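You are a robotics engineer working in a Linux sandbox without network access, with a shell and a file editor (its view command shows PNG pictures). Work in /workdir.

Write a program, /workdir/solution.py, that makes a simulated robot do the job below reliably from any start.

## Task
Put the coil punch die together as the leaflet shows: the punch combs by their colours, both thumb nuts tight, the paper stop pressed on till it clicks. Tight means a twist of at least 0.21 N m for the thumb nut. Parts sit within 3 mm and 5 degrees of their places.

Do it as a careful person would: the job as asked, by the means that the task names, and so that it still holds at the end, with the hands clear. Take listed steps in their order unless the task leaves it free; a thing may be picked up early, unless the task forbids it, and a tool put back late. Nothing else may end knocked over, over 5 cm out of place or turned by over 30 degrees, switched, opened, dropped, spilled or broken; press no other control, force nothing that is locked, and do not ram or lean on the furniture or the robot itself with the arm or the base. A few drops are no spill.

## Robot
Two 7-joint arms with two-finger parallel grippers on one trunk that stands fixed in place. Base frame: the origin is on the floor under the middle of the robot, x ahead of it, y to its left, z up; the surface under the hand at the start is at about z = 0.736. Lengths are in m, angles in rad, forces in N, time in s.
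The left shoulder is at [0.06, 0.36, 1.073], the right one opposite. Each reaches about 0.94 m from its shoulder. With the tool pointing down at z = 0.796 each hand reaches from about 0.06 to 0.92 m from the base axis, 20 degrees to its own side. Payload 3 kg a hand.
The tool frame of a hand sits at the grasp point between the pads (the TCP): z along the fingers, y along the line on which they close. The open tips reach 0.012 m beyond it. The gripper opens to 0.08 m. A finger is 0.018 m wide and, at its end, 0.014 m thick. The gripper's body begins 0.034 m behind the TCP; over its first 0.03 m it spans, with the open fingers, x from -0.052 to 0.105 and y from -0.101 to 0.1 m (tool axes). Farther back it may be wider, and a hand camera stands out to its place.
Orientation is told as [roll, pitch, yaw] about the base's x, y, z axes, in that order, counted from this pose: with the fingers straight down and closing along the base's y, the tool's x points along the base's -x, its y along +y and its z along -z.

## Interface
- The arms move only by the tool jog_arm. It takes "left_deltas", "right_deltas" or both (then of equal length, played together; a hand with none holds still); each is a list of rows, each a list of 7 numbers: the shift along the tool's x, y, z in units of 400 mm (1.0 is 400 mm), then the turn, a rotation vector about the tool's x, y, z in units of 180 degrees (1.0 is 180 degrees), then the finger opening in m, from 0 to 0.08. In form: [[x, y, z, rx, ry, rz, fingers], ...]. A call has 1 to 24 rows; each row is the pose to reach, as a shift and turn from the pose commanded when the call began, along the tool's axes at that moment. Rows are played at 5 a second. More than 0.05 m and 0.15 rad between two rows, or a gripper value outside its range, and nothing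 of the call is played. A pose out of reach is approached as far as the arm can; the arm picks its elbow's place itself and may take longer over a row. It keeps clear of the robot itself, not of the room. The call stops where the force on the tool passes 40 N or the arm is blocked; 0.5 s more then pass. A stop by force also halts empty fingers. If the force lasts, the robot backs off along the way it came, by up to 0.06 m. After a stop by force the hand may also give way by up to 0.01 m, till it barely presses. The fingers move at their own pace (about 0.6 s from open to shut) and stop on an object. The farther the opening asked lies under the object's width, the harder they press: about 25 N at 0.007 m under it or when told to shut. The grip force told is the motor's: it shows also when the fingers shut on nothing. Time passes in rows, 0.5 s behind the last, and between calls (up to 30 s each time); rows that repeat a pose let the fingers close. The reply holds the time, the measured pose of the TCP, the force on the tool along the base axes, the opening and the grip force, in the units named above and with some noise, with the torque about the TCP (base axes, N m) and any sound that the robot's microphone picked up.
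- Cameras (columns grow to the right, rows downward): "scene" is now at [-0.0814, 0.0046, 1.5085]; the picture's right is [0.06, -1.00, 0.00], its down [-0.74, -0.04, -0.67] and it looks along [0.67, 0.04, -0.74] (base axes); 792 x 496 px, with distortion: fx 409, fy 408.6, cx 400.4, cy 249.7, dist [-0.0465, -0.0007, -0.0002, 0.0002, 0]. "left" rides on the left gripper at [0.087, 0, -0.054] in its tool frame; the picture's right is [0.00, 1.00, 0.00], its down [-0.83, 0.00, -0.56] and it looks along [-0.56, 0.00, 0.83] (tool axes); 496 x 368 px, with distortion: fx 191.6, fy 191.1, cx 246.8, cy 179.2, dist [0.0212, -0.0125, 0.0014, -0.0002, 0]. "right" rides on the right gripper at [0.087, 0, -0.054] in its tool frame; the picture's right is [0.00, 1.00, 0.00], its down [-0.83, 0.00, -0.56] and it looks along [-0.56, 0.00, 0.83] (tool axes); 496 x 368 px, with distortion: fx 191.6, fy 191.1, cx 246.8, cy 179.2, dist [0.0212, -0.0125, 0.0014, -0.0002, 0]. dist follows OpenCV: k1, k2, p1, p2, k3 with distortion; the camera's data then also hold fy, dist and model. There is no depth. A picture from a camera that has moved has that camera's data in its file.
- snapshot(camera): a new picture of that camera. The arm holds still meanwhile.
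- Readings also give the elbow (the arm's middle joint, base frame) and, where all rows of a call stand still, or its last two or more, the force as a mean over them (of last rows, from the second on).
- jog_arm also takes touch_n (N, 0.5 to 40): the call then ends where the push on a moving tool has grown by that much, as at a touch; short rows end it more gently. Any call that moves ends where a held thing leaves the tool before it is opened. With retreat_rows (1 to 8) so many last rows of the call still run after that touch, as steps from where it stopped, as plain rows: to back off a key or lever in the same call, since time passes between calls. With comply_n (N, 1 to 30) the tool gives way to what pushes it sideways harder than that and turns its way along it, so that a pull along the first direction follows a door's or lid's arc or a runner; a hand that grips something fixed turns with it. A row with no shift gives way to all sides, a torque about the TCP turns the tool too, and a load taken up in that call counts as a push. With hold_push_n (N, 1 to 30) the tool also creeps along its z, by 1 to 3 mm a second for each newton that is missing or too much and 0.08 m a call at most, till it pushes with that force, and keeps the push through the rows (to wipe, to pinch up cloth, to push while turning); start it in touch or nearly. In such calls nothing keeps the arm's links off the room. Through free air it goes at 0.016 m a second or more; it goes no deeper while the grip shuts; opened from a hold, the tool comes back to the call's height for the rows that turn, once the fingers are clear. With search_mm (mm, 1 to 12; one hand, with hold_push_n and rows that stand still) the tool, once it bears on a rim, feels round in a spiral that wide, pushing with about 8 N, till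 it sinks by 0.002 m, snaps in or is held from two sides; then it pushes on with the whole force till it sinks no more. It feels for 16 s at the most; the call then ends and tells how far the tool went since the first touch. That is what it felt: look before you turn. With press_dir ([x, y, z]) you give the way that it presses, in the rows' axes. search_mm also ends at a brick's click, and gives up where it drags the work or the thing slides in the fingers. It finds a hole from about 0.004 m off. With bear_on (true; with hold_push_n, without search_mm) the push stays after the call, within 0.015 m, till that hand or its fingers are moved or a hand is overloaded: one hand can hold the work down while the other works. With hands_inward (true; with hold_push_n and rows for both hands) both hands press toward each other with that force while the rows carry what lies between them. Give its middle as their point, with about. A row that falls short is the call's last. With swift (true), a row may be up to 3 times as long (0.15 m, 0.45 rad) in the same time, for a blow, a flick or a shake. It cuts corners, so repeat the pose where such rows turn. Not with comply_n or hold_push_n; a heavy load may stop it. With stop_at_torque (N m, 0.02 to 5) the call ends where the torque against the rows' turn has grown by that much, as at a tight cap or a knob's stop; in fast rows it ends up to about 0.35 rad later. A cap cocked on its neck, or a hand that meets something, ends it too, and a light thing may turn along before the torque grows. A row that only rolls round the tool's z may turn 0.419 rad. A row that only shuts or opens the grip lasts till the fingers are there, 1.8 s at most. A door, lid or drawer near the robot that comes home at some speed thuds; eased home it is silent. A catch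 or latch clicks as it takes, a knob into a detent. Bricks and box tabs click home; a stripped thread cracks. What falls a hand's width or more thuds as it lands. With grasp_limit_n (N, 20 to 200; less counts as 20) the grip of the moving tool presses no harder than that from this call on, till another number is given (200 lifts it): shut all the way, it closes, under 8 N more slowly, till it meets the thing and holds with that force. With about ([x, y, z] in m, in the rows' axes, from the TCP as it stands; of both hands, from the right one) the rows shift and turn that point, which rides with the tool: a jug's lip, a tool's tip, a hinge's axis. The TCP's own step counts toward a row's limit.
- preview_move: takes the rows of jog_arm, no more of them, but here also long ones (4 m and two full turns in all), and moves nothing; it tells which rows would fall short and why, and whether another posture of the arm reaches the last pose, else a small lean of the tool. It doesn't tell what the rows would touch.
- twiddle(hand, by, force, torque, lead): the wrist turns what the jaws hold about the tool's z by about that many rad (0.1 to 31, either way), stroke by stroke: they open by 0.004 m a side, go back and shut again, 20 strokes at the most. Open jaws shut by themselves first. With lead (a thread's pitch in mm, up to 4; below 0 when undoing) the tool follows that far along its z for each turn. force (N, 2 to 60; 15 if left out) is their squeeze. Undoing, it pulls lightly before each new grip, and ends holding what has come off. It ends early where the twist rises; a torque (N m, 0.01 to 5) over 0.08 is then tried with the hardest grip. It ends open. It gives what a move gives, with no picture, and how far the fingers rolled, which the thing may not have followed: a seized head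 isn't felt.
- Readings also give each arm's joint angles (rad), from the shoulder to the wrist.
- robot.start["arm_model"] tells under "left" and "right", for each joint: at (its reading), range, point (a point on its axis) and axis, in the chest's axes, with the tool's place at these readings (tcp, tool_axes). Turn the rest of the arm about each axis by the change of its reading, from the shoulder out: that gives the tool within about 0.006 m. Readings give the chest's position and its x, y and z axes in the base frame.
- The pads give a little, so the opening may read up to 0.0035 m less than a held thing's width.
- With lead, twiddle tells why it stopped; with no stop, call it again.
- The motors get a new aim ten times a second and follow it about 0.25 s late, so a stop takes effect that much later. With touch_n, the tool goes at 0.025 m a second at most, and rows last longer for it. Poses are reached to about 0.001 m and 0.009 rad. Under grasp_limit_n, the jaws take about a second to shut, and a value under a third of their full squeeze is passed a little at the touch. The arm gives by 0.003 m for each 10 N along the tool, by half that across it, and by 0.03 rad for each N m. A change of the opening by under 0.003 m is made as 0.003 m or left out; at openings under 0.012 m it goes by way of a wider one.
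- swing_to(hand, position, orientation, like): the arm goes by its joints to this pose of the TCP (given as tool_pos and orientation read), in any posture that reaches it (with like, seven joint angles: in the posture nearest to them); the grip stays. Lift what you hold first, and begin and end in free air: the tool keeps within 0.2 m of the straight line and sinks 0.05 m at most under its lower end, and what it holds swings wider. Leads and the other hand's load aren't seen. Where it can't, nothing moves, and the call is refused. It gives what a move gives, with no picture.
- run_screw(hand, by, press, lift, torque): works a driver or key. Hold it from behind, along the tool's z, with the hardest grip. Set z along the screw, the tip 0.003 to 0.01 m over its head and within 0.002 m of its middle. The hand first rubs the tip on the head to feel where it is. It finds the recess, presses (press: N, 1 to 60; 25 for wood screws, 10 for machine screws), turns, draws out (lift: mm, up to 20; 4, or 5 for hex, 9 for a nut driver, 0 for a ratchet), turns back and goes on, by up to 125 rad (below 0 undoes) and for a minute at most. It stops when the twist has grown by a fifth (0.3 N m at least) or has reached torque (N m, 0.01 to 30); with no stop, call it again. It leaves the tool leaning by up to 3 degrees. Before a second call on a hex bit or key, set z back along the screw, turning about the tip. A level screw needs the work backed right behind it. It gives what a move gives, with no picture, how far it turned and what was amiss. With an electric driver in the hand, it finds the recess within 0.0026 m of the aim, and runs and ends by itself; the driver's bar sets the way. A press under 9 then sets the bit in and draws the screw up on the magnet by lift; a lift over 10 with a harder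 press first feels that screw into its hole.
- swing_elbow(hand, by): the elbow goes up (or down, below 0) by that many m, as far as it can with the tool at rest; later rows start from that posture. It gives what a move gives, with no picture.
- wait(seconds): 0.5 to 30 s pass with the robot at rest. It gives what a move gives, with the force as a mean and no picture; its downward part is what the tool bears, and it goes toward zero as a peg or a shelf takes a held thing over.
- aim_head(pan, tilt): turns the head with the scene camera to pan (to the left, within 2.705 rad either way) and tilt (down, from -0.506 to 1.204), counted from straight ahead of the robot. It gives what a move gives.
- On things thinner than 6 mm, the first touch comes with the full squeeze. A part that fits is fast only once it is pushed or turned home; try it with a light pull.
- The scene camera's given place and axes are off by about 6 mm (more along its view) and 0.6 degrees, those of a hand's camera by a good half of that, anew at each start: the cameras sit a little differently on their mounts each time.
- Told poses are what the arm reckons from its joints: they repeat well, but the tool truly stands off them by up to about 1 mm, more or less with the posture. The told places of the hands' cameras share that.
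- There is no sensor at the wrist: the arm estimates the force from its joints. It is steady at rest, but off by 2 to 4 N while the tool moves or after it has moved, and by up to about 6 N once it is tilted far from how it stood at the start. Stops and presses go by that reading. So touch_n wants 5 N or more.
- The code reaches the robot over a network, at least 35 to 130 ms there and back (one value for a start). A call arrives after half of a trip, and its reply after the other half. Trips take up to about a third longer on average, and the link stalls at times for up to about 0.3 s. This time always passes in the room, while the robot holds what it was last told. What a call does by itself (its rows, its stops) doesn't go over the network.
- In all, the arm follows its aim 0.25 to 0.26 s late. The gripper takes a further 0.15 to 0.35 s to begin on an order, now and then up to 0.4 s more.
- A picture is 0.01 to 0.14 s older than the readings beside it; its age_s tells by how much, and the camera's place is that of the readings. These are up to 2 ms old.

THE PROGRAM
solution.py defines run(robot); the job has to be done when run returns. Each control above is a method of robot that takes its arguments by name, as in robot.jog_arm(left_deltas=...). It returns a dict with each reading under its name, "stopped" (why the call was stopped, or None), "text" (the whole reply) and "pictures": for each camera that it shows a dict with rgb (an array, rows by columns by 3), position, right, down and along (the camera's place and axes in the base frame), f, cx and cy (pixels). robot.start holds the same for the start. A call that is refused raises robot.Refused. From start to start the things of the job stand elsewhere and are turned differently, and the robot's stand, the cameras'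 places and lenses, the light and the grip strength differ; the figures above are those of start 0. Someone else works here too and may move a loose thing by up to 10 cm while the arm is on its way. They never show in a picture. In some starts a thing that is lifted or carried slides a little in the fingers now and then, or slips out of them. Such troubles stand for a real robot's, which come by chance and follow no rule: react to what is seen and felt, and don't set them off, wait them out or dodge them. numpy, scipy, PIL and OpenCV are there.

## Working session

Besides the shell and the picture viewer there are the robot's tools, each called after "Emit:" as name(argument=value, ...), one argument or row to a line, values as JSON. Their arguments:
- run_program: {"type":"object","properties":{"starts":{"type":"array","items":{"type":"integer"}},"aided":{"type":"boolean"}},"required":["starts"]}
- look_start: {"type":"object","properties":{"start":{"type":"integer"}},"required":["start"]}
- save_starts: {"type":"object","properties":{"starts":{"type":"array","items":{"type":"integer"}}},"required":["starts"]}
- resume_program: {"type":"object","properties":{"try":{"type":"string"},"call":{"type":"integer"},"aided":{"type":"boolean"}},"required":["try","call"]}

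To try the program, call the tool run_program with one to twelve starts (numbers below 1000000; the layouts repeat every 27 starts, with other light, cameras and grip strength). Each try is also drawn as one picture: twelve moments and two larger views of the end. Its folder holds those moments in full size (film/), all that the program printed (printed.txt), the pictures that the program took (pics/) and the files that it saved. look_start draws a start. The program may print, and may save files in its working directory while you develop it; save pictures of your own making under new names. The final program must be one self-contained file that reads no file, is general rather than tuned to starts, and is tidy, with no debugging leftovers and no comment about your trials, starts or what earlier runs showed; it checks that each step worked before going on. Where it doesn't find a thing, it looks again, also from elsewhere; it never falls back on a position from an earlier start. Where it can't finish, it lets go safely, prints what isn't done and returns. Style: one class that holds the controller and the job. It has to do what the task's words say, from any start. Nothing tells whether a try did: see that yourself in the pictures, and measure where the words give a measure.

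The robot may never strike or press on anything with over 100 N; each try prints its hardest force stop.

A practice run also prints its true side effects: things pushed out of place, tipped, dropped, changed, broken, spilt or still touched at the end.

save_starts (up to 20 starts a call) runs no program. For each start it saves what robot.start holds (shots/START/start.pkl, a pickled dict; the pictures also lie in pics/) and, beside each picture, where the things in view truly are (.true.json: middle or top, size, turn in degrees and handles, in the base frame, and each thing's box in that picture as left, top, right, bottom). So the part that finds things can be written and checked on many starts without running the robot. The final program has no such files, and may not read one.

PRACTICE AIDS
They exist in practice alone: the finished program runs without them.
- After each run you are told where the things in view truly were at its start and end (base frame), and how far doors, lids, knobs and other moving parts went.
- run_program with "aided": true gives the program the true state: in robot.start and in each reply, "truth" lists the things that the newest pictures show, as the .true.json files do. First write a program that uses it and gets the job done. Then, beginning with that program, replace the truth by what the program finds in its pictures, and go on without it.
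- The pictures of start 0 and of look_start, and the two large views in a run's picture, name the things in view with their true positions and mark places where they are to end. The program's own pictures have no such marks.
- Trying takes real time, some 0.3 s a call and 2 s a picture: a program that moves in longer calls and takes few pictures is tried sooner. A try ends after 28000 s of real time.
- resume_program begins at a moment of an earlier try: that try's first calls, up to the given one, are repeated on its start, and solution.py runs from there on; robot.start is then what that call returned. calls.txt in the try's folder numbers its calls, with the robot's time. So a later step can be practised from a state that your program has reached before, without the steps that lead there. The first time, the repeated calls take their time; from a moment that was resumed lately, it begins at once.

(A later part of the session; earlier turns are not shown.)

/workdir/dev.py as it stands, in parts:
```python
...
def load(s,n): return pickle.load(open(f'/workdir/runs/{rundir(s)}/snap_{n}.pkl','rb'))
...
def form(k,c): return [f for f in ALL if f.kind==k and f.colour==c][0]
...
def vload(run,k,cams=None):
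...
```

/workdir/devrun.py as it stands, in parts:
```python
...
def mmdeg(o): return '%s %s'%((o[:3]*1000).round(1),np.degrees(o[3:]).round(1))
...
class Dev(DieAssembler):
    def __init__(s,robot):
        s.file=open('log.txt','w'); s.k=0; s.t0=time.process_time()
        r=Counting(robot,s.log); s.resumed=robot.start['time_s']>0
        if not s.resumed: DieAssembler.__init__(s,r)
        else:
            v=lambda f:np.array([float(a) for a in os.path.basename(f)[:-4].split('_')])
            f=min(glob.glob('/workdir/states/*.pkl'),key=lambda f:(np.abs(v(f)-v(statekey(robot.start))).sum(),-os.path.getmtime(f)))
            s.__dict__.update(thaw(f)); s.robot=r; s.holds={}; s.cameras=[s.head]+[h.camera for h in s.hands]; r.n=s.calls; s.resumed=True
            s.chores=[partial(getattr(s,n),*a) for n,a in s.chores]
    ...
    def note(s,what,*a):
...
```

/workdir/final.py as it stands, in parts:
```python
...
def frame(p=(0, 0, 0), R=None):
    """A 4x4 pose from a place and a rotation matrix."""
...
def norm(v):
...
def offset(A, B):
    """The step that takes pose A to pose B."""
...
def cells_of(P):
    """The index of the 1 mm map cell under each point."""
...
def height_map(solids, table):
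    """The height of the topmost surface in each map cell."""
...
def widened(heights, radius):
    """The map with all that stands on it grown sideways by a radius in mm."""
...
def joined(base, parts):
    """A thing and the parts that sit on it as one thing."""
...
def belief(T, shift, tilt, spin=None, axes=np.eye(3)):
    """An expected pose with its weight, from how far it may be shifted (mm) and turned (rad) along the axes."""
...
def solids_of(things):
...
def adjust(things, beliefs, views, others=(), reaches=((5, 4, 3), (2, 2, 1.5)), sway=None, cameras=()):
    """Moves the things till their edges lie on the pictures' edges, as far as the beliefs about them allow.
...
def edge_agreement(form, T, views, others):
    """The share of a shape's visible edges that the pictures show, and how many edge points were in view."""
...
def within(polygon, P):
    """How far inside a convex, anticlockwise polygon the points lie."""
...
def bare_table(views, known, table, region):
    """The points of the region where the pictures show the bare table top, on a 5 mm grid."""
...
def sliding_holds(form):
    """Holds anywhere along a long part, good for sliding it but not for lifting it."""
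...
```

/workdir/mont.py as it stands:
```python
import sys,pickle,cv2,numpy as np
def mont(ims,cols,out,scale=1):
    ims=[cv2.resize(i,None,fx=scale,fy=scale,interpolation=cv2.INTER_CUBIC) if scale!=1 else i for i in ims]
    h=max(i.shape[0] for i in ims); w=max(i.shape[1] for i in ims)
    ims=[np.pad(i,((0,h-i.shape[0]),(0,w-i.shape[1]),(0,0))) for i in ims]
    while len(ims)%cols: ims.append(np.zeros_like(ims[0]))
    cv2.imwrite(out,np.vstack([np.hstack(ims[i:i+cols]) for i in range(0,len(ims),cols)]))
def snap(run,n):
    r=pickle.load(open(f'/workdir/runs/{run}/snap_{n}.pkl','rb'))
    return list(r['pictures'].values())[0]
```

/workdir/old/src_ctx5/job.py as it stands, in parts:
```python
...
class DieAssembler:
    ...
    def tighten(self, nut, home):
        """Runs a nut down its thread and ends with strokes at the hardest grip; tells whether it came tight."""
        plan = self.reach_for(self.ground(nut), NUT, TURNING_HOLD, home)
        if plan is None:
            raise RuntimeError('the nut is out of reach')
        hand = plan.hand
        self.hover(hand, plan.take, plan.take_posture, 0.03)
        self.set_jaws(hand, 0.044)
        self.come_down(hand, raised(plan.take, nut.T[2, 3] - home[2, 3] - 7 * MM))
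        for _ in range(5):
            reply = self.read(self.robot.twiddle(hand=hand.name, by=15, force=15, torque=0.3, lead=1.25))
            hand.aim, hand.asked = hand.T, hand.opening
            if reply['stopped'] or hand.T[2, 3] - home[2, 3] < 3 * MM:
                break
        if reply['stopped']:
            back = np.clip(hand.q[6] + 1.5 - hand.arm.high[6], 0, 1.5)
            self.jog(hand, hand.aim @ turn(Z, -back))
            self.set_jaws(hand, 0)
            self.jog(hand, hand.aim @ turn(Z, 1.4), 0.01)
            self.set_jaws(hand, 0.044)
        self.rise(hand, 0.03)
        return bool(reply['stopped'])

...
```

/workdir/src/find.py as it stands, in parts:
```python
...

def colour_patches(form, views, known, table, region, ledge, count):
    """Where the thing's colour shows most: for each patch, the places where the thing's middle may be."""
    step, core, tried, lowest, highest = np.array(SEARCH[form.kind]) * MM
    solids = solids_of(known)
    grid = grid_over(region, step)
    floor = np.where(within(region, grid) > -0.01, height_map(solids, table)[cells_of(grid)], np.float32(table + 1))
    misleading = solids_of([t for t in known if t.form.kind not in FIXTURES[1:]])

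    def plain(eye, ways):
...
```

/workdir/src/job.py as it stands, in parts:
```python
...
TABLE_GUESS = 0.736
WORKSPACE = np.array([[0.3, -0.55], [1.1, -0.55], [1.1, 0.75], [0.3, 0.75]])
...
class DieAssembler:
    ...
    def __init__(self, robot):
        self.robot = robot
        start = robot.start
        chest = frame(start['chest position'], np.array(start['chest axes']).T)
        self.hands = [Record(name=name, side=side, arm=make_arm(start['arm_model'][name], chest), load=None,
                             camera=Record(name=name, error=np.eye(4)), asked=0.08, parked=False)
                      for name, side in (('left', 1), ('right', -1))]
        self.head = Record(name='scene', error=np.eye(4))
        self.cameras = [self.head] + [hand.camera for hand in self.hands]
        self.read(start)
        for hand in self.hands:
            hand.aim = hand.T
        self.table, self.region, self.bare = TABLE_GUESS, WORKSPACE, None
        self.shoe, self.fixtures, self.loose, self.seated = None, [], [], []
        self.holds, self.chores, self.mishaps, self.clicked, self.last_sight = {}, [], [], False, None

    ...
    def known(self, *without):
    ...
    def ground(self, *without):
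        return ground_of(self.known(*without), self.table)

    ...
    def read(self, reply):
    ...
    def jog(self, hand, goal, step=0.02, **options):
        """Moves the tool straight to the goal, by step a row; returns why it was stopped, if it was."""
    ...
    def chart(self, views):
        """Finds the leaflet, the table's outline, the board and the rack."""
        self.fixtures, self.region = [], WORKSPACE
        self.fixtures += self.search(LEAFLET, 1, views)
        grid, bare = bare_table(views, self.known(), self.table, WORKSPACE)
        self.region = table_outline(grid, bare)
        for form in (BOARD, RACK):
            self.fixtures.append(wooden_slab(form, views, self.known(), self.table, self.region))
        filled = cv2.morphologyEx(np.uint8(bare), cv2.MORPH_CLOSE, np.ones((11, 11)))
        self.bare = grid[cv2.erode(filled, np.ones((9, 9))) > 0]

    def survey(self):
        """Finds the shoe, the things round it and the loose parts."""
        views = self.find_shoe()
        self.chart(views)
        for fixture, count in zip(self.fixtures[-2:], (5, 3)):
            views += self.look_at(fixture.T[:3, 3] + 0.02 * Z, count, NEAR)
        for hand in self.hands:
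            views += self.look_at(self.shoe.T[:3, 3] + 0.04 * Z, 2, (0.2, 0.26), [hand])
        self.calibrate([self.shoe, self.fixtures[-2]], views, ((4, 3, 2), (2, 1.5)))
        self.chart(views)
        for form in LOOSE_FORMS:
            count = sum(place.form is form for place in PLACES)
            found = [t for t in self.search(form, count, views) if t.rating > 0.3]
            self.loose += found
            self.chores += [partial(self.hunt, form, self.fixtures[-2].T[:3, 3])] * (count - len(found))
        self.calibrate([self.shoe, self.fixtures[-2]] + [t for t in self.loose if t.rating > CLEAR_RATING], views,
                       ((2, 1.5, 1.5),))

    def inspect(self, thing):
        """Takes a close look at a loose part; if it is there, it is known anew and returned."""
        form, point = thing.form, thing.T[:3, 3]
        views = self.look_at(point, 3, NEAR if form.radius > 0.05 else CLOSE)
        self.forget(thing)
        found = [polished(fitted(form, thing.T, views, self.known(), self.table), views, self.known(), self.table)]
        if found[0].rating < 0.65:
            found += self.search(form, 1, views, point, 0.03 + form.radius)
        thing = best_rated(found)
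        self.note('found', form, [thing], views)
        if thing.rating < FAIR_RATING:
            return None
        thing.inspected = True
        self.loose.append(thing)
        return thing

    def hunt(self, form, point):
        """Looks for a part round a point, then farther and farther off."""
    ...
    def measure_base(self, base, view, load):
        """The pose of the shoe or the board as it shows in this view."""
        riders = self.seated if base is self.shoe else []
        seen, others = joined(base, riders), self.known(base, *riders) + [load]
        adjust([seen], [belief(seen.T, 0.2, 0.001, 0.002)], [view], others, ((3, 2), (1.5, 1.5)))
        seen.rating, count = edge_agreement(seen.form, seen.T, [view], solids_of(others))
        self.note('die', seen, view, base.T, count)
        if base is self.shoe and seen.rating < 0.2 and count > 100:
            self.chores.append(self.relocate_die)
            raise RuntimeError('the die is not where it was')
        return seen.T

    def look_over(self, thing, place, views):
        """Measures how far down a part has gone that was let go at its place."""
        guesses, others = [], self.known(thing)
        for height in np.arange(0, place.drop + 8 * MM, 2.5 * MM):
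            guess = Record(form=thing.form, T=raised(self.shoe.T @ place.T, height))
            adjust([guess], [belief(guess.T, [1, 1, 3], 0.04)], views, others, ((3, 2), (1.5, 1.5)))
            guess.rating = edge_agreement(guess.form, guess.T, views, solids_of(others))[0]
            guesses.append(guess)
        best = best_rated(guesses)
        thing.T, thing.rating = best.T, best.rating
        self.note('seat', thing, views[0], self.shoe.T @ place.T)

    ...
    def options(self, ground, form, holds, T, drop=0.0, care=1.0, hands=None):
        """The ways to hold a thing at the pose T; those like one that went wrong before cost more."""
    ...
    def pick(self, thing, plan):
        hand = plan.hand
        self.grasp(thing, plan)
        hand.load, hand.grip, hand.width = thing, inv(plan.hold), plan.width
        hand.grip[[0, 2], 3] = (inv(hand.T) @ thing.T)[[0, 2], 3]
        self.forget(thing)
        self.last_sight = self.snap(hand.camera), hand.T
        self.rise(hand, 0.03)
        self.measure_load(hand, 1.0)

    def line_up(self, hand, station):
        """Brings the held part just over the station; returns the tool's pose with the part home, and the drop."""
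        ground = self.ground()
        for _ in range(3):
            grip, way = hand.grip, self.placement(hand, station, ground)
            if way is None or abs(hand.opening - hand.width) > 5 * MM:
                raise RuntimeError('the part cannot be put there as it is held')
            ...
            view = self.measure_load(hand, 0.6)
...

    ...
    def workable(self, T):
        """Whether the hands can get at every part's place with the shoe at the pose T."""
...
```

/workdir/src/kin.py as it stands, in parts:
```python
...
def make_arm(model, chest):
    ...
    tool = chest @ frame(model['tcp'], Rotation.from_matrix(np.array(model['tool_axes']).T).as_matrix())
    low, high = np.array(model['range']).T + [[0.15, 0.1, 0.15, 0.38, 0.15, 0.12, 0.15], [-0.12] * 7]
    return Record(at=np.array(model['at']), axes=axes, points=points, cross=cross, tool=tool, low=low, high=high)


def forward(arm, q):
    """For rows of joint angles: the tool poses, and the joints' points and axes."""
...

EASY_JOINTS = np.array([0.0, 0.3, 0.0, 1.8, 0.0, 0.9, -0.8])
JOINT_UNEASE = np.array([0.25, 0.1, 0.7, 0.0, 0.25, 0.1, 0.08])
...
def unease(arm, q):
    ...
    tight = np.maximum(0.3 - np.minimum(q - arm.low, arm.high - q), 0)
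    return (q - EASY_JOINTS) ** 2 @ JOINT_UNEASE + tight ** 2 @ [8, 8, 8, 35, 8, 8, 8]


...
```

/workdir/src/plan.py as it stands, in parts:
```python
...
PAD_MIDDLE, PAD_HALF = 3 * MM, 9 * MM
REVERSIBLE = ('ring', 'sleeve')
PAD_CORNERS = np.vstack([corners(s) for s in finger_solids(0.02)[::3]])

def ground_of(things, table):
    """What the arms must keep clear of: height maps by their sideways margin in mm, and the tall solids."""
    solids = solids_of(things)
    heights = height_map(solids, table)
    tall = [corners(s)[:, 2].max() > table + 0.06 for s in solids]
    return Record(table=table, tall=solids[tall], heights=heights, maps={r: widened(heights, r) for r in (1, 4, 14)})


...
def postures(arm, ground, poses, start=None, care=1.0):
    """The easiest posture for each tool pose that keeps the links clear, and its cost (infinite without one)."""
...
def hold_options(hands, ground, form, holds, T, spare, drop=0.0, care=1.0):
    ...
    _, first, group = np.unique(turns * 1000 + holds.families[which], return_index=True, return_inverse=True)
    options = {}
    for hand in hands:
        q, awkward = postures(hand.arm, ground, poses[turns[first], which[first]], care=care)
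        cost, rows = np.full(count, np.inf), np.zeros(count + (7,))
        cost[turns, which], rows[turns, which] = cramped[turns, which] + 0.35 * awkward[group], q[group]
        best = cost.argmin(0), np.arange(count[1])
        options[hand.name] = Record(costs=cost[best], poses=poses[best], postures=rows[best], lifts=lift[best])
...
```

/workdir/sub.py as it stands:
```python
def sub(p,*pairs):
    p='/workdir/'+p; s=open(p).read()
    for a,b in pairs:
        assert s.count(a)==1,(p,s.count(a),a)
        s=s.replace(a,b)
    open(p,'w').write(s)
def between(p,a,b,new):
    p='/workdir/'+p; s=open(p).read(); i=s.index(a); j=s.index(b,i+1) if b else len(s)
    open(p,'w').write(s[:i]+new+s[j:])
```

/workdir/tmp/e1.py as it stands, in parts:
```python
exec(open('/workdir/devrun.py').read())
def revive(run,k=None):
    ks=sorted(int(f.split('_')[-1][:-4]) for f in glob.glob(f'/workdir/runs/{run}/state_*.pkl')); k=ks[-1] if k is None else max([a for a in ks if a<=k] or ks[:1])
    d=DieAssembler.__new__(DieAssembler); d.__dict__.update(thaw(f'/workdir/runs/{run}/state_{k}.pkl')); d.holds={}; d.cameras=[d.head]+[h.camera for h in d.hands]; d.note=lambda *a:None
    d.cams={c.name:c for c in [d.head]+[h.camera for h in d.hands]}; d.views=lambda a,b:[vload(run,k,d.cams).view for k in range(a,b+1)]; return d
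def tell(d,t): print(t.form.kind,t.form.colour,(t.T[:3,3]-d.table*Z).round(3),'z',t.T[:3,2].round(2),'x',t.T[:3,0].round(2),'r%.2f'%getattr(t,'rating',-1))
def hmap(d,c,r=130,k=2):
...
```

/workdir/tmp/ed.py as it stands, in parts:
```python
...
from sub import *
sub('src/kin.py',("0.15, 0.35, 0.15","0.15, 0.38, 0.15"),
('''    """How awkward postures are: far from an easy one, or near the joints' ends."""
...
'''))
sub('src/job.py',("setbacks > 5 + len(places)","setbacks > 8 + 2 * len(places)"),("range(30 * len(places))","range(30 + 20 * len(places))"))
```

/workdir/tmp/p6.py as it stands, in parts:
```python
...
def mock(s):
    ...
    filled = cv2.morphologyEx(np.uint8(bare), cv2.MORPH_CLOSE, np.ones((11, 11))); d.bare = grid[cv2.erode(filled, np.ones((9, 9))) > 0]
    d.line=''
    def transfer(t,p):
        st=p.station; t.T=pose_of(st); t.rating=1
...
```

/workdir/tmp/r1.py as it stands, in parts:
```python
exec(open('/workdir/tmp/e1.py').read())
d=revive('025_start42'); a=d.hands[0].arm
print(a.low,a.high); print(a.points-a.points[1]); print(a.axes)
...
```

```bash
cd /workdir && export OMP_NUM_THREADS=1 && cp -r src old/src_ctx7 && cat > tmp/s1.py <<'E'
import sys; sys.path.insert(0,'/workdir')
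from sub import *
sub('src/kin.py',("[[0.15, 0.1, 0.15, 0.38, 0.15, 0.12, 0.15], [-0.12] * 7]","[[0.15, 0.1, 0.15, 0.58, 0.15, 0.12, 0.15], [-0.12] * 7]"),
 ("tight ** 2 @ [8, 8, 8, 35, 8, 8, 8]","tight ** 2 @ [8, 8, 8, 25, 8, 8, 8]"),
 ("EASY_JOINTS = np","ARM_SPAN = 0.714\nEASY_JOINTS = np"))
sub('src/plan.py',("""    options = {}
    for hand in hands:
        q, awkward = postures(hand.arm, ground, poses[turns[first], which[first]], care=care)
        cost, rows = np.full(count, np.inf), np.zeros(count + (7,))
        cost[turns, which], rows[turns, which] = cramped[turns, which] + 0.35 * awkward[group], q[group]
""","""    free, options = poses[turns, which], {}
    for hand in hands:
        q, awkward = postures(hand.arm, ground, free[first], care=care)
        wrists = (forward(hand.arm, q)[1][:, 5] - free[first, :3, 3])[group] + free[:, :3, 3]
        awkward = np.where(norm(wrists - hand.arm.points[1]) < ARM_SPAN, awkward[group], np.inf)
        cost, rows = np.full(count, np.inf), np.zeros(count + (7,))
        cost[turns, which], rows[turns, which] = cramped[turns, which] + 0.35 * awkward, q[group]
"""))
sub('src/job.py',("""        hand = plan.hand
        self.jog(hand, frame((plan.leave - plan.take)[:3, 3]) @ hand.aim, 3 * MM, touch_n=30)
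""","""        hand, goal = plan.hand, frame((plan.leave - plan.take)[:3, 3]) @ plan.hand.aim
        for touch in (30, 20, 20, 20):
            if not self.jog(hand, goal, 3 * MM, touch_n=touch) or norm(hand.force) > 24:
                break
"""),
("""        for _ in range(3):
            if self.workable(frame(3""","""        for _ in range(5):
            if self.workable(frame(3"""),
("""        seen, others = joined(base, riders), self.known(base, *riders) + [load]
        adjust([seen], [belief(seen.T, 0.2, 0.001, 0.002)], [view], others, ((3, 2), (1.5, 1.5)))
        seen.rating, count = edge_agreement(seen.form, seen.T, [view], solids_of(others))
        self.note('die', seen, view, base.T, count)
        if base is self.shoe and seen.rating < 0.2 and count > 100:
            self.chores.append(self.relocate_die)
            raise RuntimeError('the die is not where it was')
        return seen.T
""","""        for slack in (0.2, 1.0):
            seen, others = joined(base, riders), self.known(base, *riders) + [load]
            adjust([seen], [belief(seen.T, slack, 0.005 * slack, 0.01 * slack)], [view], others,
                   ((2.5 + 3 * slack, 2 + slack), (1.5, 1.5)))
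            seen.rating, count = edge_agreement(seen.form, seen.T, [view], solids_of(others))
            self.note('die', seen, view, base.T, count)
            if base is not self.shoe or seen.rating > 0.2 or count < 100:
                return seen.T
        self.chores.append(self.relocate_die)
        raise RuntimeError('the die is not where it was')
"""))
E
python tmp/s1.py; grep -n "def vload" -A12 dev.py; cat > tmp/r2.py <<'E'
exec(open('/workdir/tmp/e1.py').read())
for run,k in (('025_start42',43),('025_start42',103),('025_start60',88),('025_start62',145)):
    d=revive(run); r=vload(run,k,d.cams); v=r.view
    shoe=[t for t in r.known if t.form.kind=='shoe'][0]; riders=[t for t in r.known if hasattr(t,'place')]
    others=[t for t in r.known if t is not shoe and not hasattr(t,'place')]+[h.load for h in r.hands if h.load]
    for h in r.hands:
        if h.load: h.load.T=h.T@h.grip
    for slack in (.2,1.):
        seen=joined(shoe,riders)
        adjust([seen],[belief(seen.T, slack, 0.005 * slack, 0.01 * slack)],[v],others,((2.5 + 3 * slack, 2 + slack), (1.5, 1.5)))
        print(run,k,slack,mmdeg(offset(shoe.T,seen.T)),edge_agreement(seen.form,seen.T,[v],solids_of(others)))
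E
python tmp/r2.py
```

```text
94:def vload(run,k,cams=None):
95-    d=Record(**thaw(f'/workdir/runs/{run}/v%03d.pkl'%k)); d.view=make_view(d.picture,cams[d.camera.name] if cams else d.camera,d.robot); return d
025_start42 43 0.2 [ 0.  -0.1  0. ] [ 0. -0. -0.] (np.float64(0.04672875382134912), np.float64(119.25))
025_start42 43 1.0 [ 0.3 -1.6  0. ] [-0.   0.  -0.1] (np.float64(0.6484440166449409), np.float64(118.25))
025_start42 103 0.2 [ 0.1 -0.  -0.1] [ 0.  0. -0.] (np.float64(0.11464757015536951), np.float64(273.75))
025_start42 103 1.0 [ 1.3 -1.6  0.7] [ 0.   0.1 -0.1] (np.float64(0.6619365251764238), np.float64(267.5))
025_start60 88 0.2 [ 0.2  0.1 -0.1] [-0.  0. -0.] (np.float64(0.1727514266685541), np.float64(291.5))
025_start60 88 1.0 [ 0.7  1.6 -0.7] [-0.1 -0.1  0.1] (np.float64(0.6857282975935475), np.float64(281.25))
025_start62 145 0.2 [0.  0.2 0. ] [-0.  0.  0.] (np.float64(0.15427745401067983), np.float64(185.0))
025_start62 145 1.0 [-1.1 -0.4 -0.3] [ 0. -0. -0.] (np.float64(0.4704424319672773), np.float64(180.0))
```

```bash
cd /workdir && export OMP_NUM_THREADS=1 && cat > tmp/s1.py <<'E'
import sys; sys.path.insert(0,'/workdir')
from sub import *
between('src/job.py',"        riders = self.seated if base is self.shoe else []","    def look_over",'''        riders = self.seated if base is self.shoe else []
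        others, fits = self.known(base, *riders) + [load], [joined(base, riders), joined(base, riders)]
        for fit, slack in zip(fits, (0.2, 1.0)):
            adjust([fit], [belief(fit.T, slack, 0.005 * slack, 0.01 * slack)], [view], others,
                   ((2.5 + 3 * slack, 2 + slack), (1.5, 1.5)))
            fit.rating, fit.count = edge_agreement(fit.form, fit.T, [view], solids_of(others))
        seen = fits[1] if fits[1].rating > fits[0].rating + 0.2 and fits[1].count > 60 else fits[0]
        self.note('die', seen, view, base.T, seen.count, fits[0].rating, fits[1].rating)
        if base is self.shoe and seen.rating < 0.2 and seen.count > 100:
            self.chores.append(self.relocate_die)
            raise RuntimeError('the die is not where it was')
        return seen.T

''')
E
python tmp/s1.py; (time python tmp/p6.py 0) > tmp/p6a.log 2>&1 &
cd /workdir; export OMP_NUM_THREADS=1; (time python tmp/p6.py 1) > tmp/p6b.log 2>&1 &
cd /workdir; ./lg 025_start60 | grep -n -i "slide\|setback\|STOP\|<" | cut -c1-200 | tail -40; cat ov; nproc
```

```text
14: 89 128 55 found stop white v1-19 [1.076 0.368 0.01] 0.45 [0.754 -0.344 0.03] 0.43 [0.922 0.235 0.033] 0.43
41: 228 458 158 down [0.6 0.6 39.5] F-5 w35.9 STOP
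42: 229 466 158 <jog_arm>  [-0.001, 0.0008, 0.0] /  it sank and bears again, or is held from two sides (M)
70: 321 600 167 down [0.2 0.4 32.4] F-2 w35.9 STOP
71: 322 608 167 <jog_arm>  [-0.001, 0.0005, 0.0] /  it sank and bears again, or is held from two sides (M)
109: 472 819 189 down [0.7 0.5 6.] F-0 w42.4 STOP
114: 498 865 196 down [-0.1 0.1 -0.7] F1 w47.8 STOP
118: 510 878 197 SETBACK the die is not where it was
119: 515 889 197 down [0.8 -0. 21.2] F1 w23.4 STOP
137: 607 1021 212 down [0.4 0.1 6.3] F3 w20.8 STOP
169: 725 1186 237 SLIDE plate 0 [-0.004 0.13 0.] 12.545672836178648
173: 751 1243 258 SLIDE plate 0 [-0.001 0.015 0.] 9.910058429476873
177: 772 1292 280 SLIDE plate 0 [0.007 0.013 0.] 10.105906703677107
181: 794 1349 301 SLIDE plate 0 [-0.114 0.062 0.] 9.221837351761728
188: 823 1416 302 down [-0.5 0.4 8.] F0 w59.8 STOP
189: 824 1418 302 down [-0.4 0.3 8.] F1 w59.8 STOP
190: 824 1418 302 SETBACK the fingers met something
194: 845 1443 303 down [-0.1 -0.3 5.9] F0 w59.8 STOP
195: 846 1444 303 down [-0.2 -0.3 5.9] F0 w59.8 STOP
196: 846 1444 303 SETBACK the fingers met something
211: 904 1524 309 <swing_to> stopped (right hand): the held thing left the tool (M)
212: 905 1526 309 SETBACK the part has slipped out of the jaws
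223: 956 1595 315 down [-0.4 -0. 8.] F1 w28.6 STOP
224: 959 1599 315 SETBACK the nut is out of reach
225: 960 1600 315 SETBACK the nut is out of reach
226: 961 1602 315 SETBACK the nut is out of reach
227: 962 1603 315 SETBACK the nut is out of reach
228: 963 1604 315 SETBACK the nut is out of reach
229: 964 1605 315 SETBACK the nut is out of reach
230: 965 1606 315 SETBACK the nut is out of reach
231: 966 1607 315 SETBACK the nut is out of reach
232: 967 1608 315 SETBACK the nut is out of reach
233: 968 1610 316 SETBACK the nut is out of reach
234: 969 1611 316 SETBACK the nut is out of reach
235: 970 1612 316 SETBACK the nut is out of reach
236: 974 1619 316 END ['thumb nut', 'thumb nut', 'paper stop']
#!/usr/bin/env python
# usage: ov cols size run:k,k,k run:k ... ; montage of overlay pictures -> tmp/m.png
import sys,glob,cv2
sys.path.insert(0,'/workdir')
from mont import mont
ims=[]; S=int(sys.argv[2])
for a in sys.argv[3:]:
    r,ks=a.split(':')
    for k in ks.split(','):
        for f in sorted(glob.glob('/workdir/runs/%s/n%03d_%s*.jpg'%(r,int(k.rstrip('lpds')),k[-1] if k[-1].isalpha() else ''))):
            i=cv2.imread(f); i=cv2.resize(i,None,fx=S/max(i.shape[:2]),fy=S/max(i.shape[:2]),interpolation=cv2.INTER_AREA); cv2.putText(i,k,(2,14),0,.5,(0,255,255)); ims.append(i)
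mont(ims,int(sys.argv[1]),'/workdir/tmp/m.png')
1
```

```bash
cd /workdir && export OMP_NUM_THREADS=1 && cat > tmp/r3.py <<'E'
import json,glob,collections
names=collections.Counter()
for s in range(27):
    fs=glob.glob(f'shots/{s}/pics/*scene*.true.json')
    if not fs: print(s,'none'); continue
    t=json.load(open(fs[0]))
    t=t if isinstance(t,list) else t.get('things',t)
    if s==0: print(t[0], [x['name'] for x in t])
    out=[]
    for x in t:
        n=x['name']
        if not any(w in n for w in('comb','nut','ring','sleeve','plate','bar','pan','shoe','leaflet','board','rack')):
            out.append('%s %s %s'%(n,[round(a,2) for a in x.get('centre',x.get('top'))],[round(a*1000) for a in x['size']]))
    print(s,'; '.join(out))
E
python tmp/r3.py | cut -c1-420
```

```text
{'name': 'die shoe', 'centre': [0.639, -0.027, 0.792], 'size': [0.22, 0.1, 0.113], 'yaw': -2.0, 'tilt': 0, 'foot_top_z': [0.736, 0.849], 'box': [402, 186, 446, 276]} ['die shoe', 'chip pan', 'die plate', 'guide plate', 'top bar', 'punch comb', 'punch comb', 'punch comb', 'punch comb', 'punch comb', 'spacer ring', 'pillar sleeve', 'spacer ring', 'pillar sleeve', 'thumb nut', 'thumb nut']
0 
1 
2 
3 
4 
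5 
6 
7 
8 
9 
10 
11 
12 
13 
14 
15 
16 
17 
18 
19 
20 
21 
22 
23 
24 
25 
26 
```

View /workdir/runs/025_start60/film.png

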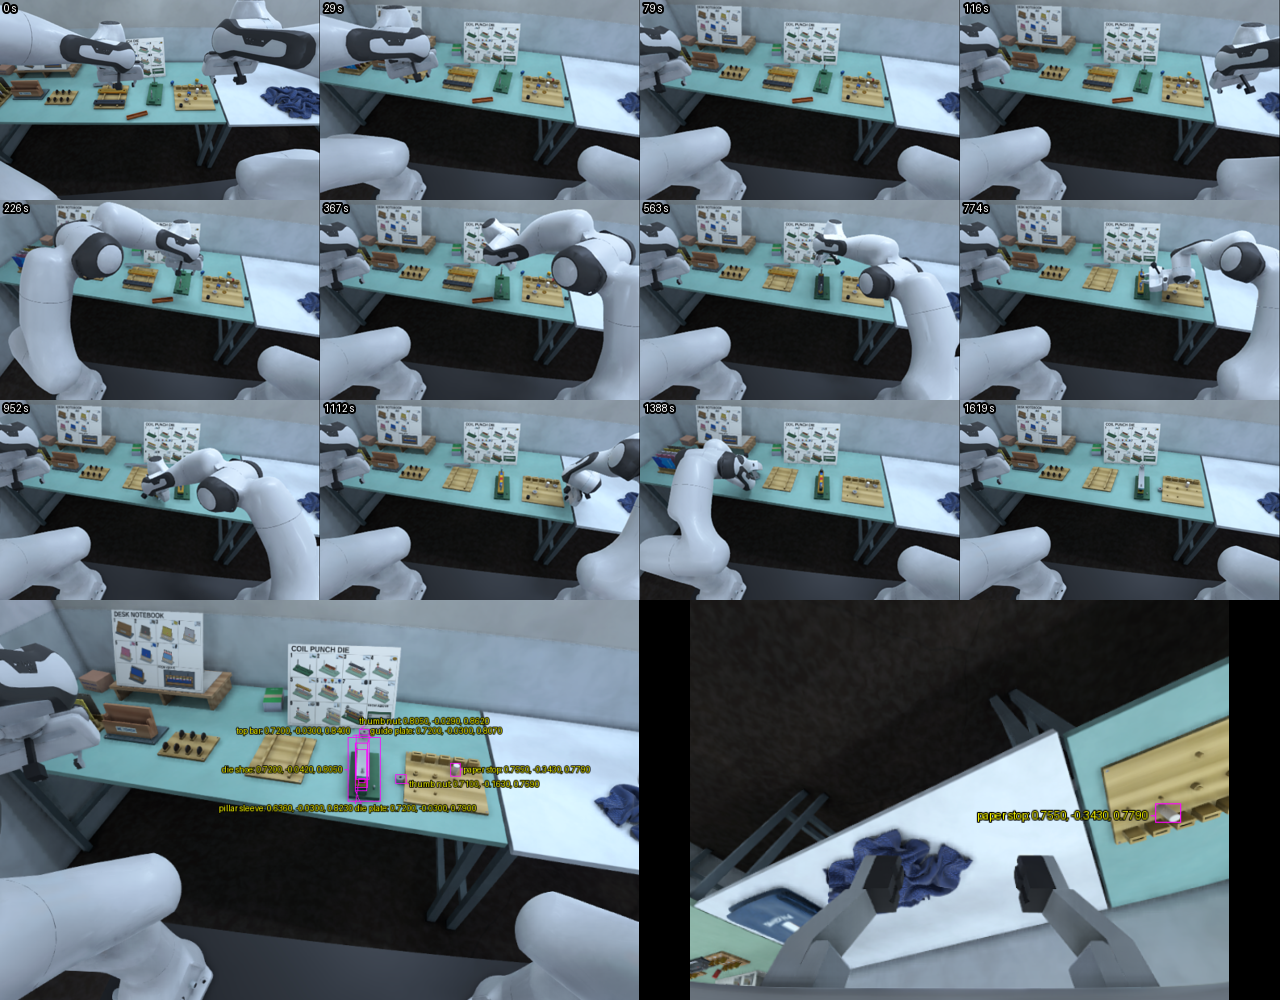

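```bash
cd /workdir && export OMP_NUM_THREADS=1 && ls runs | tail -40 | tr '\n' ' '; cat > tmp/r4.py <<'E'
exec(open('/workdir/tmp/e1.py').read())
from mont import mont
ims=[]
for run in sys.argv[1:]:
    d=revive(run,0); V=d.views(1,19)
    grid,bare=bare_table(V,[d.shoe,d.fixtures[0]],d.table,WORKSPACE)
    h=height_map(solids_of(d.known()),d.table)
    near=widened(h,25)[cells_of(grid)]>d.table+MM
    inside=within(d.region,grid)>0.0
    cl=~bare&~near&inside
    op=cv2.morphologyEx(np.uint8(cl),cv2.MORPH_OPEN,np.ones((7,7)))>0
    im=np.zeros(bare.shape+(3,),np.uint8); im[bare]=(90,90,90); im[near]=(120,60,0); im[cl]=(0,200,200); im[op]=(0,0,255)
    im=cv2.resize(im[::-1,::-1],None,fx=1.5,fy=1.5,interpolation=0); cv2.putText(im,run,(2,14),0,.5,(0,255,255)); ims.append(im)
mont(ims,3,'/workdir/tmp/m.png')
E
PYTHONPATH=/workdir python tmp/r4.py $(ls runs | grep '^02[45]' | head -14 | tail -12)
```

```text
013_start22 013_start23 013_start24 013_start25 013_start26 014_start7 015_start7 016_start7 017_start7 018_start7 019_start23 019_start7 020_start0 020_start20 020_start25 020_start3 020_start9 021_start0 022_start28 022_start31 022_start32 022_start35 022_start36 022_start37 023_start6 024_start29 024_start33 024_start38 024_start44 024_start55 024_start63 025_start39 025_start40 025_start41 025_start42 025_start43 025_start59 025_start60 025_start62 026_start60 Traceback (most recent call last):
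  File "/workdir/tmp/r4.py", line 1, in <module>
    exec(open('/workdir/tmp/e1.py').read())
    ~~~~^^^^^^^^^^^^^^^^^^^^^^^^^^^^^^^^^^^
  File "<string>", line 1, in <module>
  File "<string>", line 1, in <module>
  File "<string>", line 3, in <module>
  File "/workdir/src/geo.py", line 5, in <module>
    import cv2
ModuleNotFoundError: No module named 'cv2'
```

View /workdir/tmp/m.png

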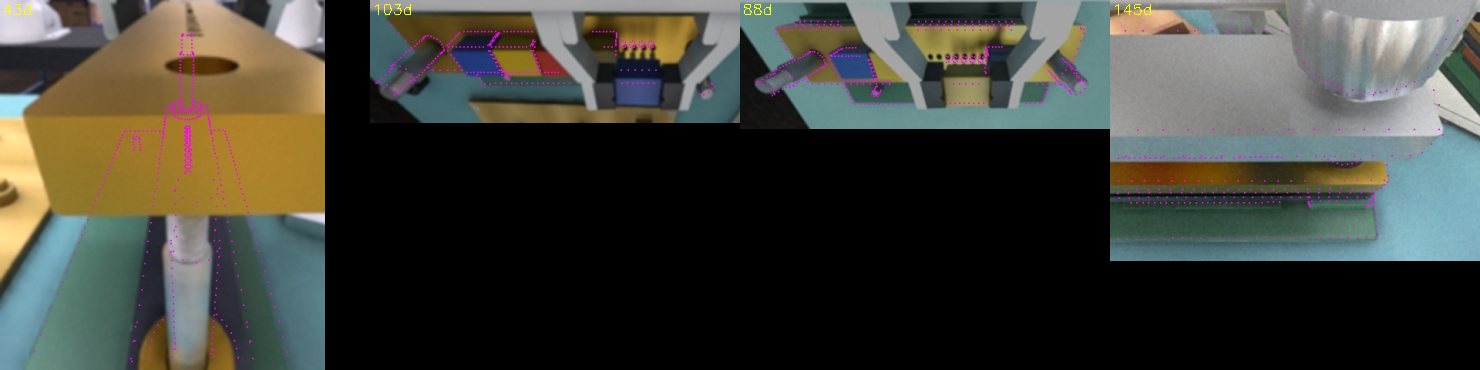

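```bash
cd /workdir && export OMP_NUM_THREADS=1 && sed -i 's/^from mont import mont/sys.path.insert(0,"\/workdir"); from mont import mont/' tmp/r4.py && python tmp/r4.py $(ls runs | grep '^02[45]' | tail -12); cat tmp/p6a.log tmp/p6b.log | cut -c1-330
```

```text
(no output)
```

View /workdir/tmp/m.png

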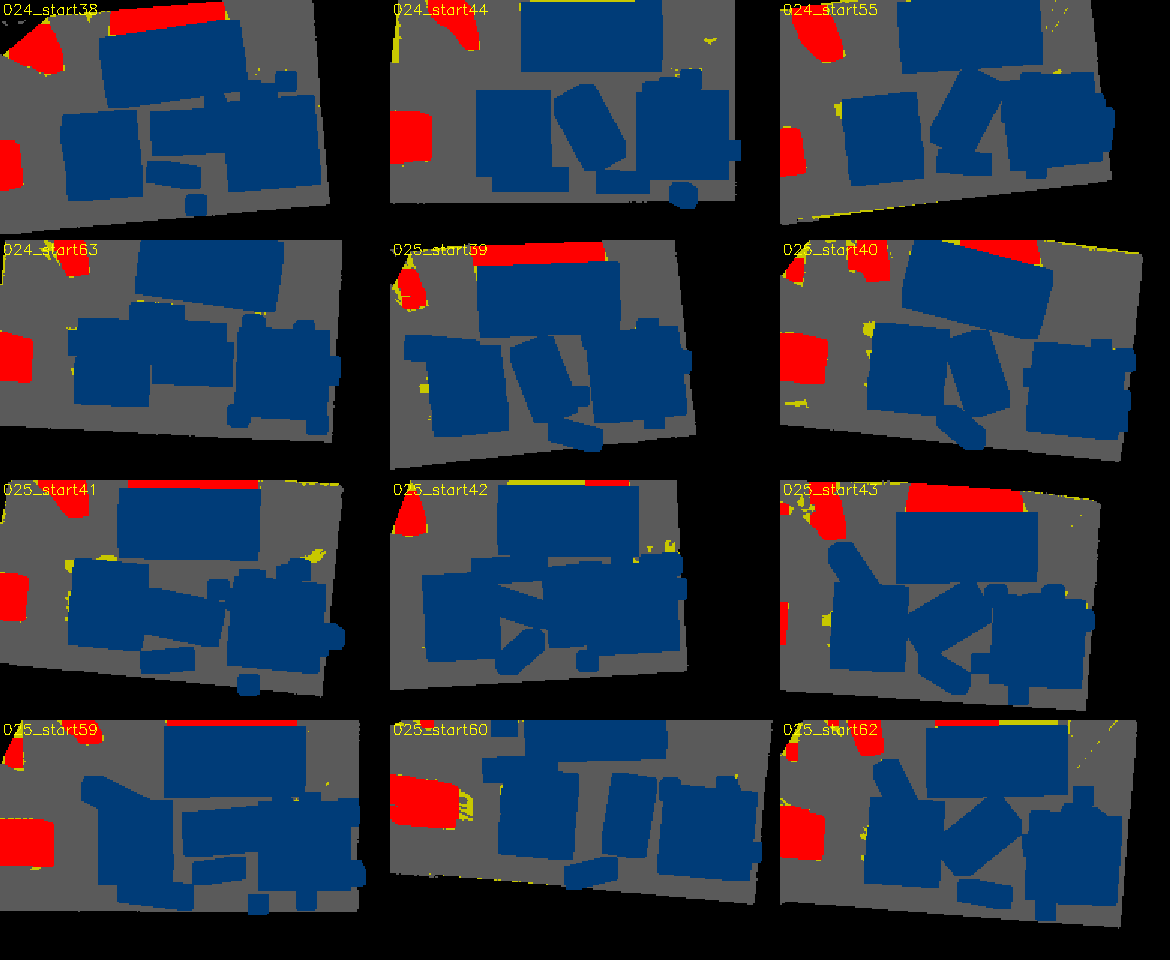

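```bash
cd /workdir && export OMP_NUM_THREADS=1 && cat > tmp/s1.py <<'E'
import sys; sys.path.insert(0,'/workdir')
from sub import *
sub('src/find.py',("def colour_patches(",'''def clutter_outlines(grid, bare, known, table, region):
    """The outlines of whatever else stands on the table, besides the known things."""
    apart = widened(height_map(solids_of(known), table), 25)[cells_of(grid)] < table + MM
    covered = cv2.morphologyEx(np.uint8(~bare & apart & (within(region, grid) > 0)), cv2.MORPH_CLOSE, np.ones((3, 3)))
    covered = cv2.morphologyEx(covered, cv2.MORPH_OPEN, np.ones((9, 9)))
    outlines = cv2.findContours(covered, cv2.RETR_EXTERNAL, cv2.CHAIN_APPROX_SIMPLE)[0]
    return [np.float32(grid[o[:, 0, 1], o[:, 0, 0]]) for o in outlines]


def colour_patches('''))
sub('src/plan.py',("def ground_of(things, table):","def ground_of(things, table, clutter=()):"),
("    heights = height_map(solids, table)\n","""    heights = height_map(solids, table)
    for outline in clutter:
        cv2.fillPoly(heights, [np.stack(cells_of(outline)[::-1], -1)], table + CLUTTER_HEIGHT)
"""),
("REVERSIBLE = (","CLUTTER_HEIGHT = 0.055\nREVERSIBLE = ("))
sub('src/job.py',("self.table, self.region, self.bare = TABLE_GUESS, WORKSPACE, None","self.table, self.region, self.bare, self.clutter = TABLE_GUESS, WORKSPACE, None, []"),
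("return ground_of(self.known(*without), self.table)","return ground_of(self.known(*without), self.table, self.clutter)"),
('''"""Finds the leaflet, the table's outline, the board and the rack."""''','''"""Finds the leaflet, the table's outline, the board and the rack; returns a grid and where it is bare."""'''),
("        self.bare = grid[cv2.erode(filled, np.ones((9, 9))) > 0]\n","        self.bare = grid[cv2.erode(filled, np.ones((9, 9))) > 0]\n        return grid, bare\n"),
("""        self.chart(views)
        for form in LOOSE""","""        grid, bare = self.chart(views)
        for form in LOOSE"""),
("""                       ((2, 1.5, 1.5),))
""","""                       ((2, 1.5, 1.5),))
        self.clutter = clutter_outlines(grid, bare, self.known(), self.table, self.region)
"""),
("""        self.loose.append(thing)
        return thing
""","""        self.loose.append(thing)
        self.clutter = [o for o in self.clutter if cv2.pointPolygonTest(o, thing.T[:2, 3].tolist(), False) < 0]
        return thing
"""))
sub('tmp/p6.py',("    d.line=''\n","    d.line=''; d.clutter=clutter_outlines(grid,bare,d.known(),z,d.region)\n"))
sub('tmp/e1.py',("d.holds={};","d.holds={}; d.__dict__.setdefault('clutter',[]);"))
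sub('devrun.py',("s.holds={};","s.holds={}; s.__dict__.setdefault('clutter',[]);"))
E
pkill -f p6.py; python tmp/s1.py; (time python tmp/p6.py 0) > tmp/p6a.log 2>&1; cat tmp/p6a.log | cut -c1-400
```

```text
Still running in the background as job /tmp/bash_jobs.1000/6a81128cf0f2 (pid 17385).
```

```bash
cd /workdir && export OMP_NUM_THREADS=1; (time python tmp/p6.py 1) > tmp/p6b.log 2>&1; cat tmp/p6b.log | cut -c1-400
```

```text
Still running in the background as job /tmp/bash_jobs.1000/fde12dfffc70 (pid 18012).
```

```bash
cd /workdir; cat tmp/p6a.log | cut -c1-400; sleep 240; cat tmp/p6b.log | cut -c1-400
```

```text
holds 5.1s [921, 959, 959, 1411, 10760, 10778, 10790, 1237, 854, 3284, 1428]
0 13+49s  coR>seat 2.9/2.9 w24 coR>seat 4.7/4.7 w24 coR>spot 5.6/10.4 w22 coL>seat 3.3/3.3 w24 coR>seat 4.1/4.1 w24
2 14+122s  coL>seat 3.0/3.0 w24 coR>spot 3.4/8.1 w45 coL>seat 3.2/3.2 w24 coR>spot 4.1/8.9 w43 coL>seat 3.3/3.3 w24 coR>spot 5.1/10.3 w22 coL>seat 3.6/3.6 w24 <SLIDE comb 0 [0.006 0.04  0.   ] 9.82> <SLIDE comb 0 [-0.031  0.025  0.   ] 8.46> coL>spot 3.9/9.2 w41 coL>seat 3.8/3.8 w24
4 15+41s  plL>seat 3.5/3.5 w36 coR>seat 3.7/3.7 w24 <SLIDE plate 0.04 [-0.012  0.022  0.   ] 4.01>
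6 35+53s  TOW [-0.103 -0.038] coR>seat 4.1/4.1 w24 coR>spot 3.4/7.7 w43 coR>seat 2.8/2.8 w24 <SLIDE comb 0 [ 0.037 -0.016  0.   ] 3.69> coR>slot 2.2/4.0 w16 [['top bar']: no hand can ] [['paper stop']: the part is ]
8 14+52s  TOW [-0.03  0.  ] coR>seat 3.8/3.8 w24 coR>seat 3.6/3.6 w24 coR>spot 2.3/6.8 w24 coL>seat 3.0/3.0 w24 stL>spot 1.5/3.7 w20
10 15+40s  stL>spot 2.0/4.0 w20
12 13+40s  coL>seat 2.9/2.9 w24 coR>seat 3.3/3.3 w24 coL>spot 1.8/6.6 w24 coL>seat 3.3/3.3 w24
14 14+56s  coR>seat 3.7/3.7 w24 coR>spot 3.8/7.9 w41 coL>seat 2.5/2.5 w16 coL>spot 3.3/8.3 w41 coR>seat 3.5/3.5 w24
16 14+55s  coR>spot 3.3/7.7 w43 coL>seat 2.9/2.9 w24 coR>spot 3.4/8.4 w41 coL>seat 3.5/3.5 w24
18 13+70s  coL>seat 2.8/2.8 w24 coR>slot 3.7/6.5 w24 coR>spot 2.0/7.2 w24 coL>seat 3.7/3.7 w24 coL>spot 3.4/8.6 w41 coL>seat 3.7/3.7 w24 stL>spot 1.8/4.0 w20
20 14+47s  coR>slot 0.9/3.3 w16 coR>slot 1.1/3.9 w24 coR>seat 4.0/4.0 w24 coL>seat 3.3/3.3 w24 coR>seat 4.2/4.2 w24
22 14+45s  coR>spot 1.5/6.6 w24 coR>seat 3.6/3.6 w24 coR>seat 4.0/4.0 w24 [['paper stop']: the part is ]
24 14+47s  coR>seat 3.0/3.0 w24 coR>spot 4.8/9.3 w22 coR>seat 3.0/3.0 w24
26 14+41s  coR>spot 2.8/7.2 w24 coR>seat 2.9/2.9 w24

real	16m31.461s
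user	16m15.443s
sys	0m1.515s
holds 5.0s [921, 959, 959, 1411, 10760, 10778, 10790, 1237, 854, 3284, 1428]
1 13+56s  coR>spot 3.6/8.6 w24 coR>seat 3.6/3.6 w24 coR>spot 3.5/7.7 w43 coL>seat 2.8/2.8 w24 stR>spot 0.8/5.0 w20
3 15+61s  <SLIDE plate 0.04 [ 0.013 -0.007  0.   ] 3.81> coR>spot 3.0/7.3 w24 coL>seat 2.8/2.8 w24 <SLIDE plate 0 [-0.003  0.04   0.   ] 5.23> stR>spot 1.4/3.4 w20
5 14+60s  coR>seat 5.3/5.3 w24 coR>spot 3.2/8.3 w41 coL>seat 3.6/3.6 w24 stR>spot 0.6/6.2 w20 stL>spot 1.2/3.4 w20
7 15+40s  stR>spot 1.4/3.4 w20
9 14+63s  <SLIDE pan 0 [-0.02   0.014  0.   ] 4.48> coR>spot 3.4/7.9 w45 coR>seat 3.0/3.0 w24 coR>spot 3.4/8.4 w41 coR>seat 3.5/3.5 w24
11 14+42s  <SLIDE ring 0 [-0.022  0.012  0.   ] 3.74> coR>spot 1.5/6.2 w24 coL>seat 3.1/3.1 w24
13 14+44s  coR>seat 3.2/3.2 w24 coR>spot 3.4/8.3 w41 coL>seat 3.4/3.4 w24 stR>spot 0.7/4.1 w20
15 14+39s  plL>seat 3.1/3.1 w36 coL>spot 3.8/8.7 w41 coL>seat 3.4/3.4 w24
17 14+46s  <SLIDE plate 0 [-0.008 -0.013  0.   ] 3.82> coR>seat 3.1/3.1 w24 coR>spot 3.3/7.8 w43 coL>seat 3.0/3.0 w24
19 15+47s  coR>spot 3.4/7.8 w43 coL>seat 3.0/3.0 w24 coR>spot 3.6/8.8 w41 coR>seat 3.7/3.7 w24
21 14+37s  riR>spot 2.1/4.6 w25 coR>seat 2.7/2.7 w24 coR>slot 2.3/4.2 w16 coR>seat 3.1/3.1 w24 coR>slot 3.3/5.1 w24
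23 14+35s 
25 15+33s  TOW [-0.045  0.   ] coL>seat 3.2/3.2 w24 coR>seat 4.1/4.1 w24 slR>seat 3.1/3.1 w22

real	13m23.688s
user	13m14.828s
sys	0m2.089s
```

```bash
cd /workdir && export OMP_NUM_THREADS=1 && cat > tmp/r5.py <<'E'
exec(open('/workdir/tmp/e1.py').read())
d0=revive('025_start60',0); V=d0.views(1,19)
grid,bare=bare_table(V,[d0.shoe,d0.fixtures[0]],d0.table,WORKSPACE)
d=revive('025_start60',725); d.clutter=clutter_outlines(grid,bare,d0.known(),d.table,d.region)
import pickle; pickle.dump(d.clutter,open('/workdir/tmp/cl60.pkl','wb'))
for h in d.hands: h.arm.low[3]=.685
t=[t for t in d.loose if t.form is TOP_BAR][0]; tell(d,t); tell(d,d.fixtures[-1])
cv2.imwrite('/workdir/tmp/m.png',hmap(d,np.array([.8,.35]),r=280,k=1.5))
g=d.ground(t); top=frame(t.T[:3,3]); top[2,3]=height_map(solids_of([t]), d.table)[cells_of(top[:3, 3])]
for like,holds,T in ((t.form,sliding_holds(t.form),t.T),(STOP,PRESSING_HOLDS,top)):
    o=d.options(g,like,holds,T,care=.2)['left']; print(np.isfinite(o.costs).sum(),o.costs.min())
    if like is STOP: print(o.costs, o.postures[:,3])
for h in d.hands: h.arm.low[3]=.485
ARM_SPAN=.72
for like,holds,T in ((t.form,sliding_holds(t.form),t.T),(STOP,PRESSING_HOLDS,top)):
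    o=d.options(g,like,holds,T,care=.2)['left']; print(np.isfinite(o.costs).sum(),o.costs.min())
    if like is STOP: print(o.costs, o.postures[:,3])
E
python tmp/r5.py; ./lg 025_start60 | sed -n 166,200p | cut -c1-160
```

```text
plate steel [0.933 0.313 0.011] z [0.28 0.   0.96] x [-0.03  1.    0.01] r0.71
rack wood [0.785 0.253 0.   ] z [0. 0. 1.] x [-1.    0.09  0.  ] r0.46
0 inf
5 0.32660132193263436
[  inf 0.703 1.047   inf   inf   inf   inf   inf 0.88  0.327 0.592] [0.    0.834 0.726 0.    0.    0.    0.    0.    0.723 0.932 0.887]
0 inf
5 0.22596579586298984
[  inf 0.503 0.226   inf   inf   inf   inf   inf 0.311 0.262 0.508] [0.    0.834 0.693 0.    0.    0.    0.    0.    0.723 0.885 0.887]
 718 1174 224 down [-0.3 -0.2 0.1] F1 w21.1 
 719 1180 224 down [-0.3 0.2 0.6] F1 w21.1 
 724 1185 224 seat v125 [-0.2 -0.3 -0.2] [0.3 -0.6 -0.1] r0.59
 725 1186 237 SLIDE plate 0 [-0.004 0.13 0.] 12.545672836178648
 734 1215 237 pick v126 [0.1 0.4 0.2] [-0.2 0.2 0.] 0.84 177.00
 737 1223 237 down [-0.1 0.2 0.3] F1 w0.0 
 750 1242 238 found plate steel v127-129 [0.934 0.427 0.007] 0.83
 751 1243 258 SLIDE plate 0 [-0.001 0.015 0.] 9.910058429476873
 754 1266 258 pick v130 [0.2 0.1 -0.] [0. 0. -0.] 0.76 181.00
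 757 1274 259 down [0.1 -0.1 2.1] F4 w0.0 
 771 1291 259 found plate steel v131-133 [0.935 0.428 0.007] 0.79
 772 1292 280 SLIDE plate 0 [0.007 0.013 0.] 10.105906703677107
 776 1319 280 pick v134 [-0.9 -0.3 0.5] [0.2 1.2 -0.] 0.91 86.50
 779 1327 280 down [0.1 -0.4 1.9] F3 w0.0 
 793 1348 281 found plate steel v135-137 [0.941 0.439 0.007] 0.86
 794 1349 301 SLIDE plate 0 [-0.114 0.062 0.] 9.221837351761728
 798 1375 301 pick v138 [-0. -0. 0.2] [0.2 1.1 0.1] 0.90 64.25
 801 1383 301 down [0.3 -0.3 2.1] F3 w0.0 
 816 1406 302 found plate steel v139-141 [0.838 0.477 0.007] 0.74
 816 1406 302 found plate steel v139-141 [0.838 0.477 0.007] 0.74
 817 1408 302 PLAN plate steel left > seat c0.8/0.8 w36 lean 0>-0 drop 0
 820 1412 302 pick v142 [0.3 0.1 0.8] [-0. 0.3 -0.] 0.88 128.00
 823 1416 302 down [-0.5 0.4 8.] F0 w59.8 STOP
 824 1418 302 down [-0.4 0.3 8.] F1 w59.8 STOP
 824 1418 302 SETBACK the fingers met something
 838 1433 303 found plate steel v143-145 [0.838 0.477 0.007] 0.78
 839 1434 303 PLAN plate steel left > seat c1.0/1.0 w36 lean 10>10 drop 0
 842 1438 303 pick v146 [-0.4 0.4 0.5] [0.5 -0.3 -0.] 0.91 138.00
 845 1443 303 down [-0.1 -0.3 5.9] F0 w59.8 STOP
 846 1444 303 down [-0.2 -0.3 5.9] F0 w59.8 STOP
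 846 1444 303 SETBACK the fingers met something
 859 1460 303 found plate steel v147-149 [0.838 0.478 0.007] 0.73
 860 1461 304 PLAN plate steel left > seat c1.8/1.8 w36 lean -20>-20 drop 0
 863 1465 304 pick v150 [-0.2 0.1 0.5] [-0.2 0.1 -0.2] 0.89 108.00
 866 1470 304 down [-0.2 -0. 2.1] F3 w59.8 
```

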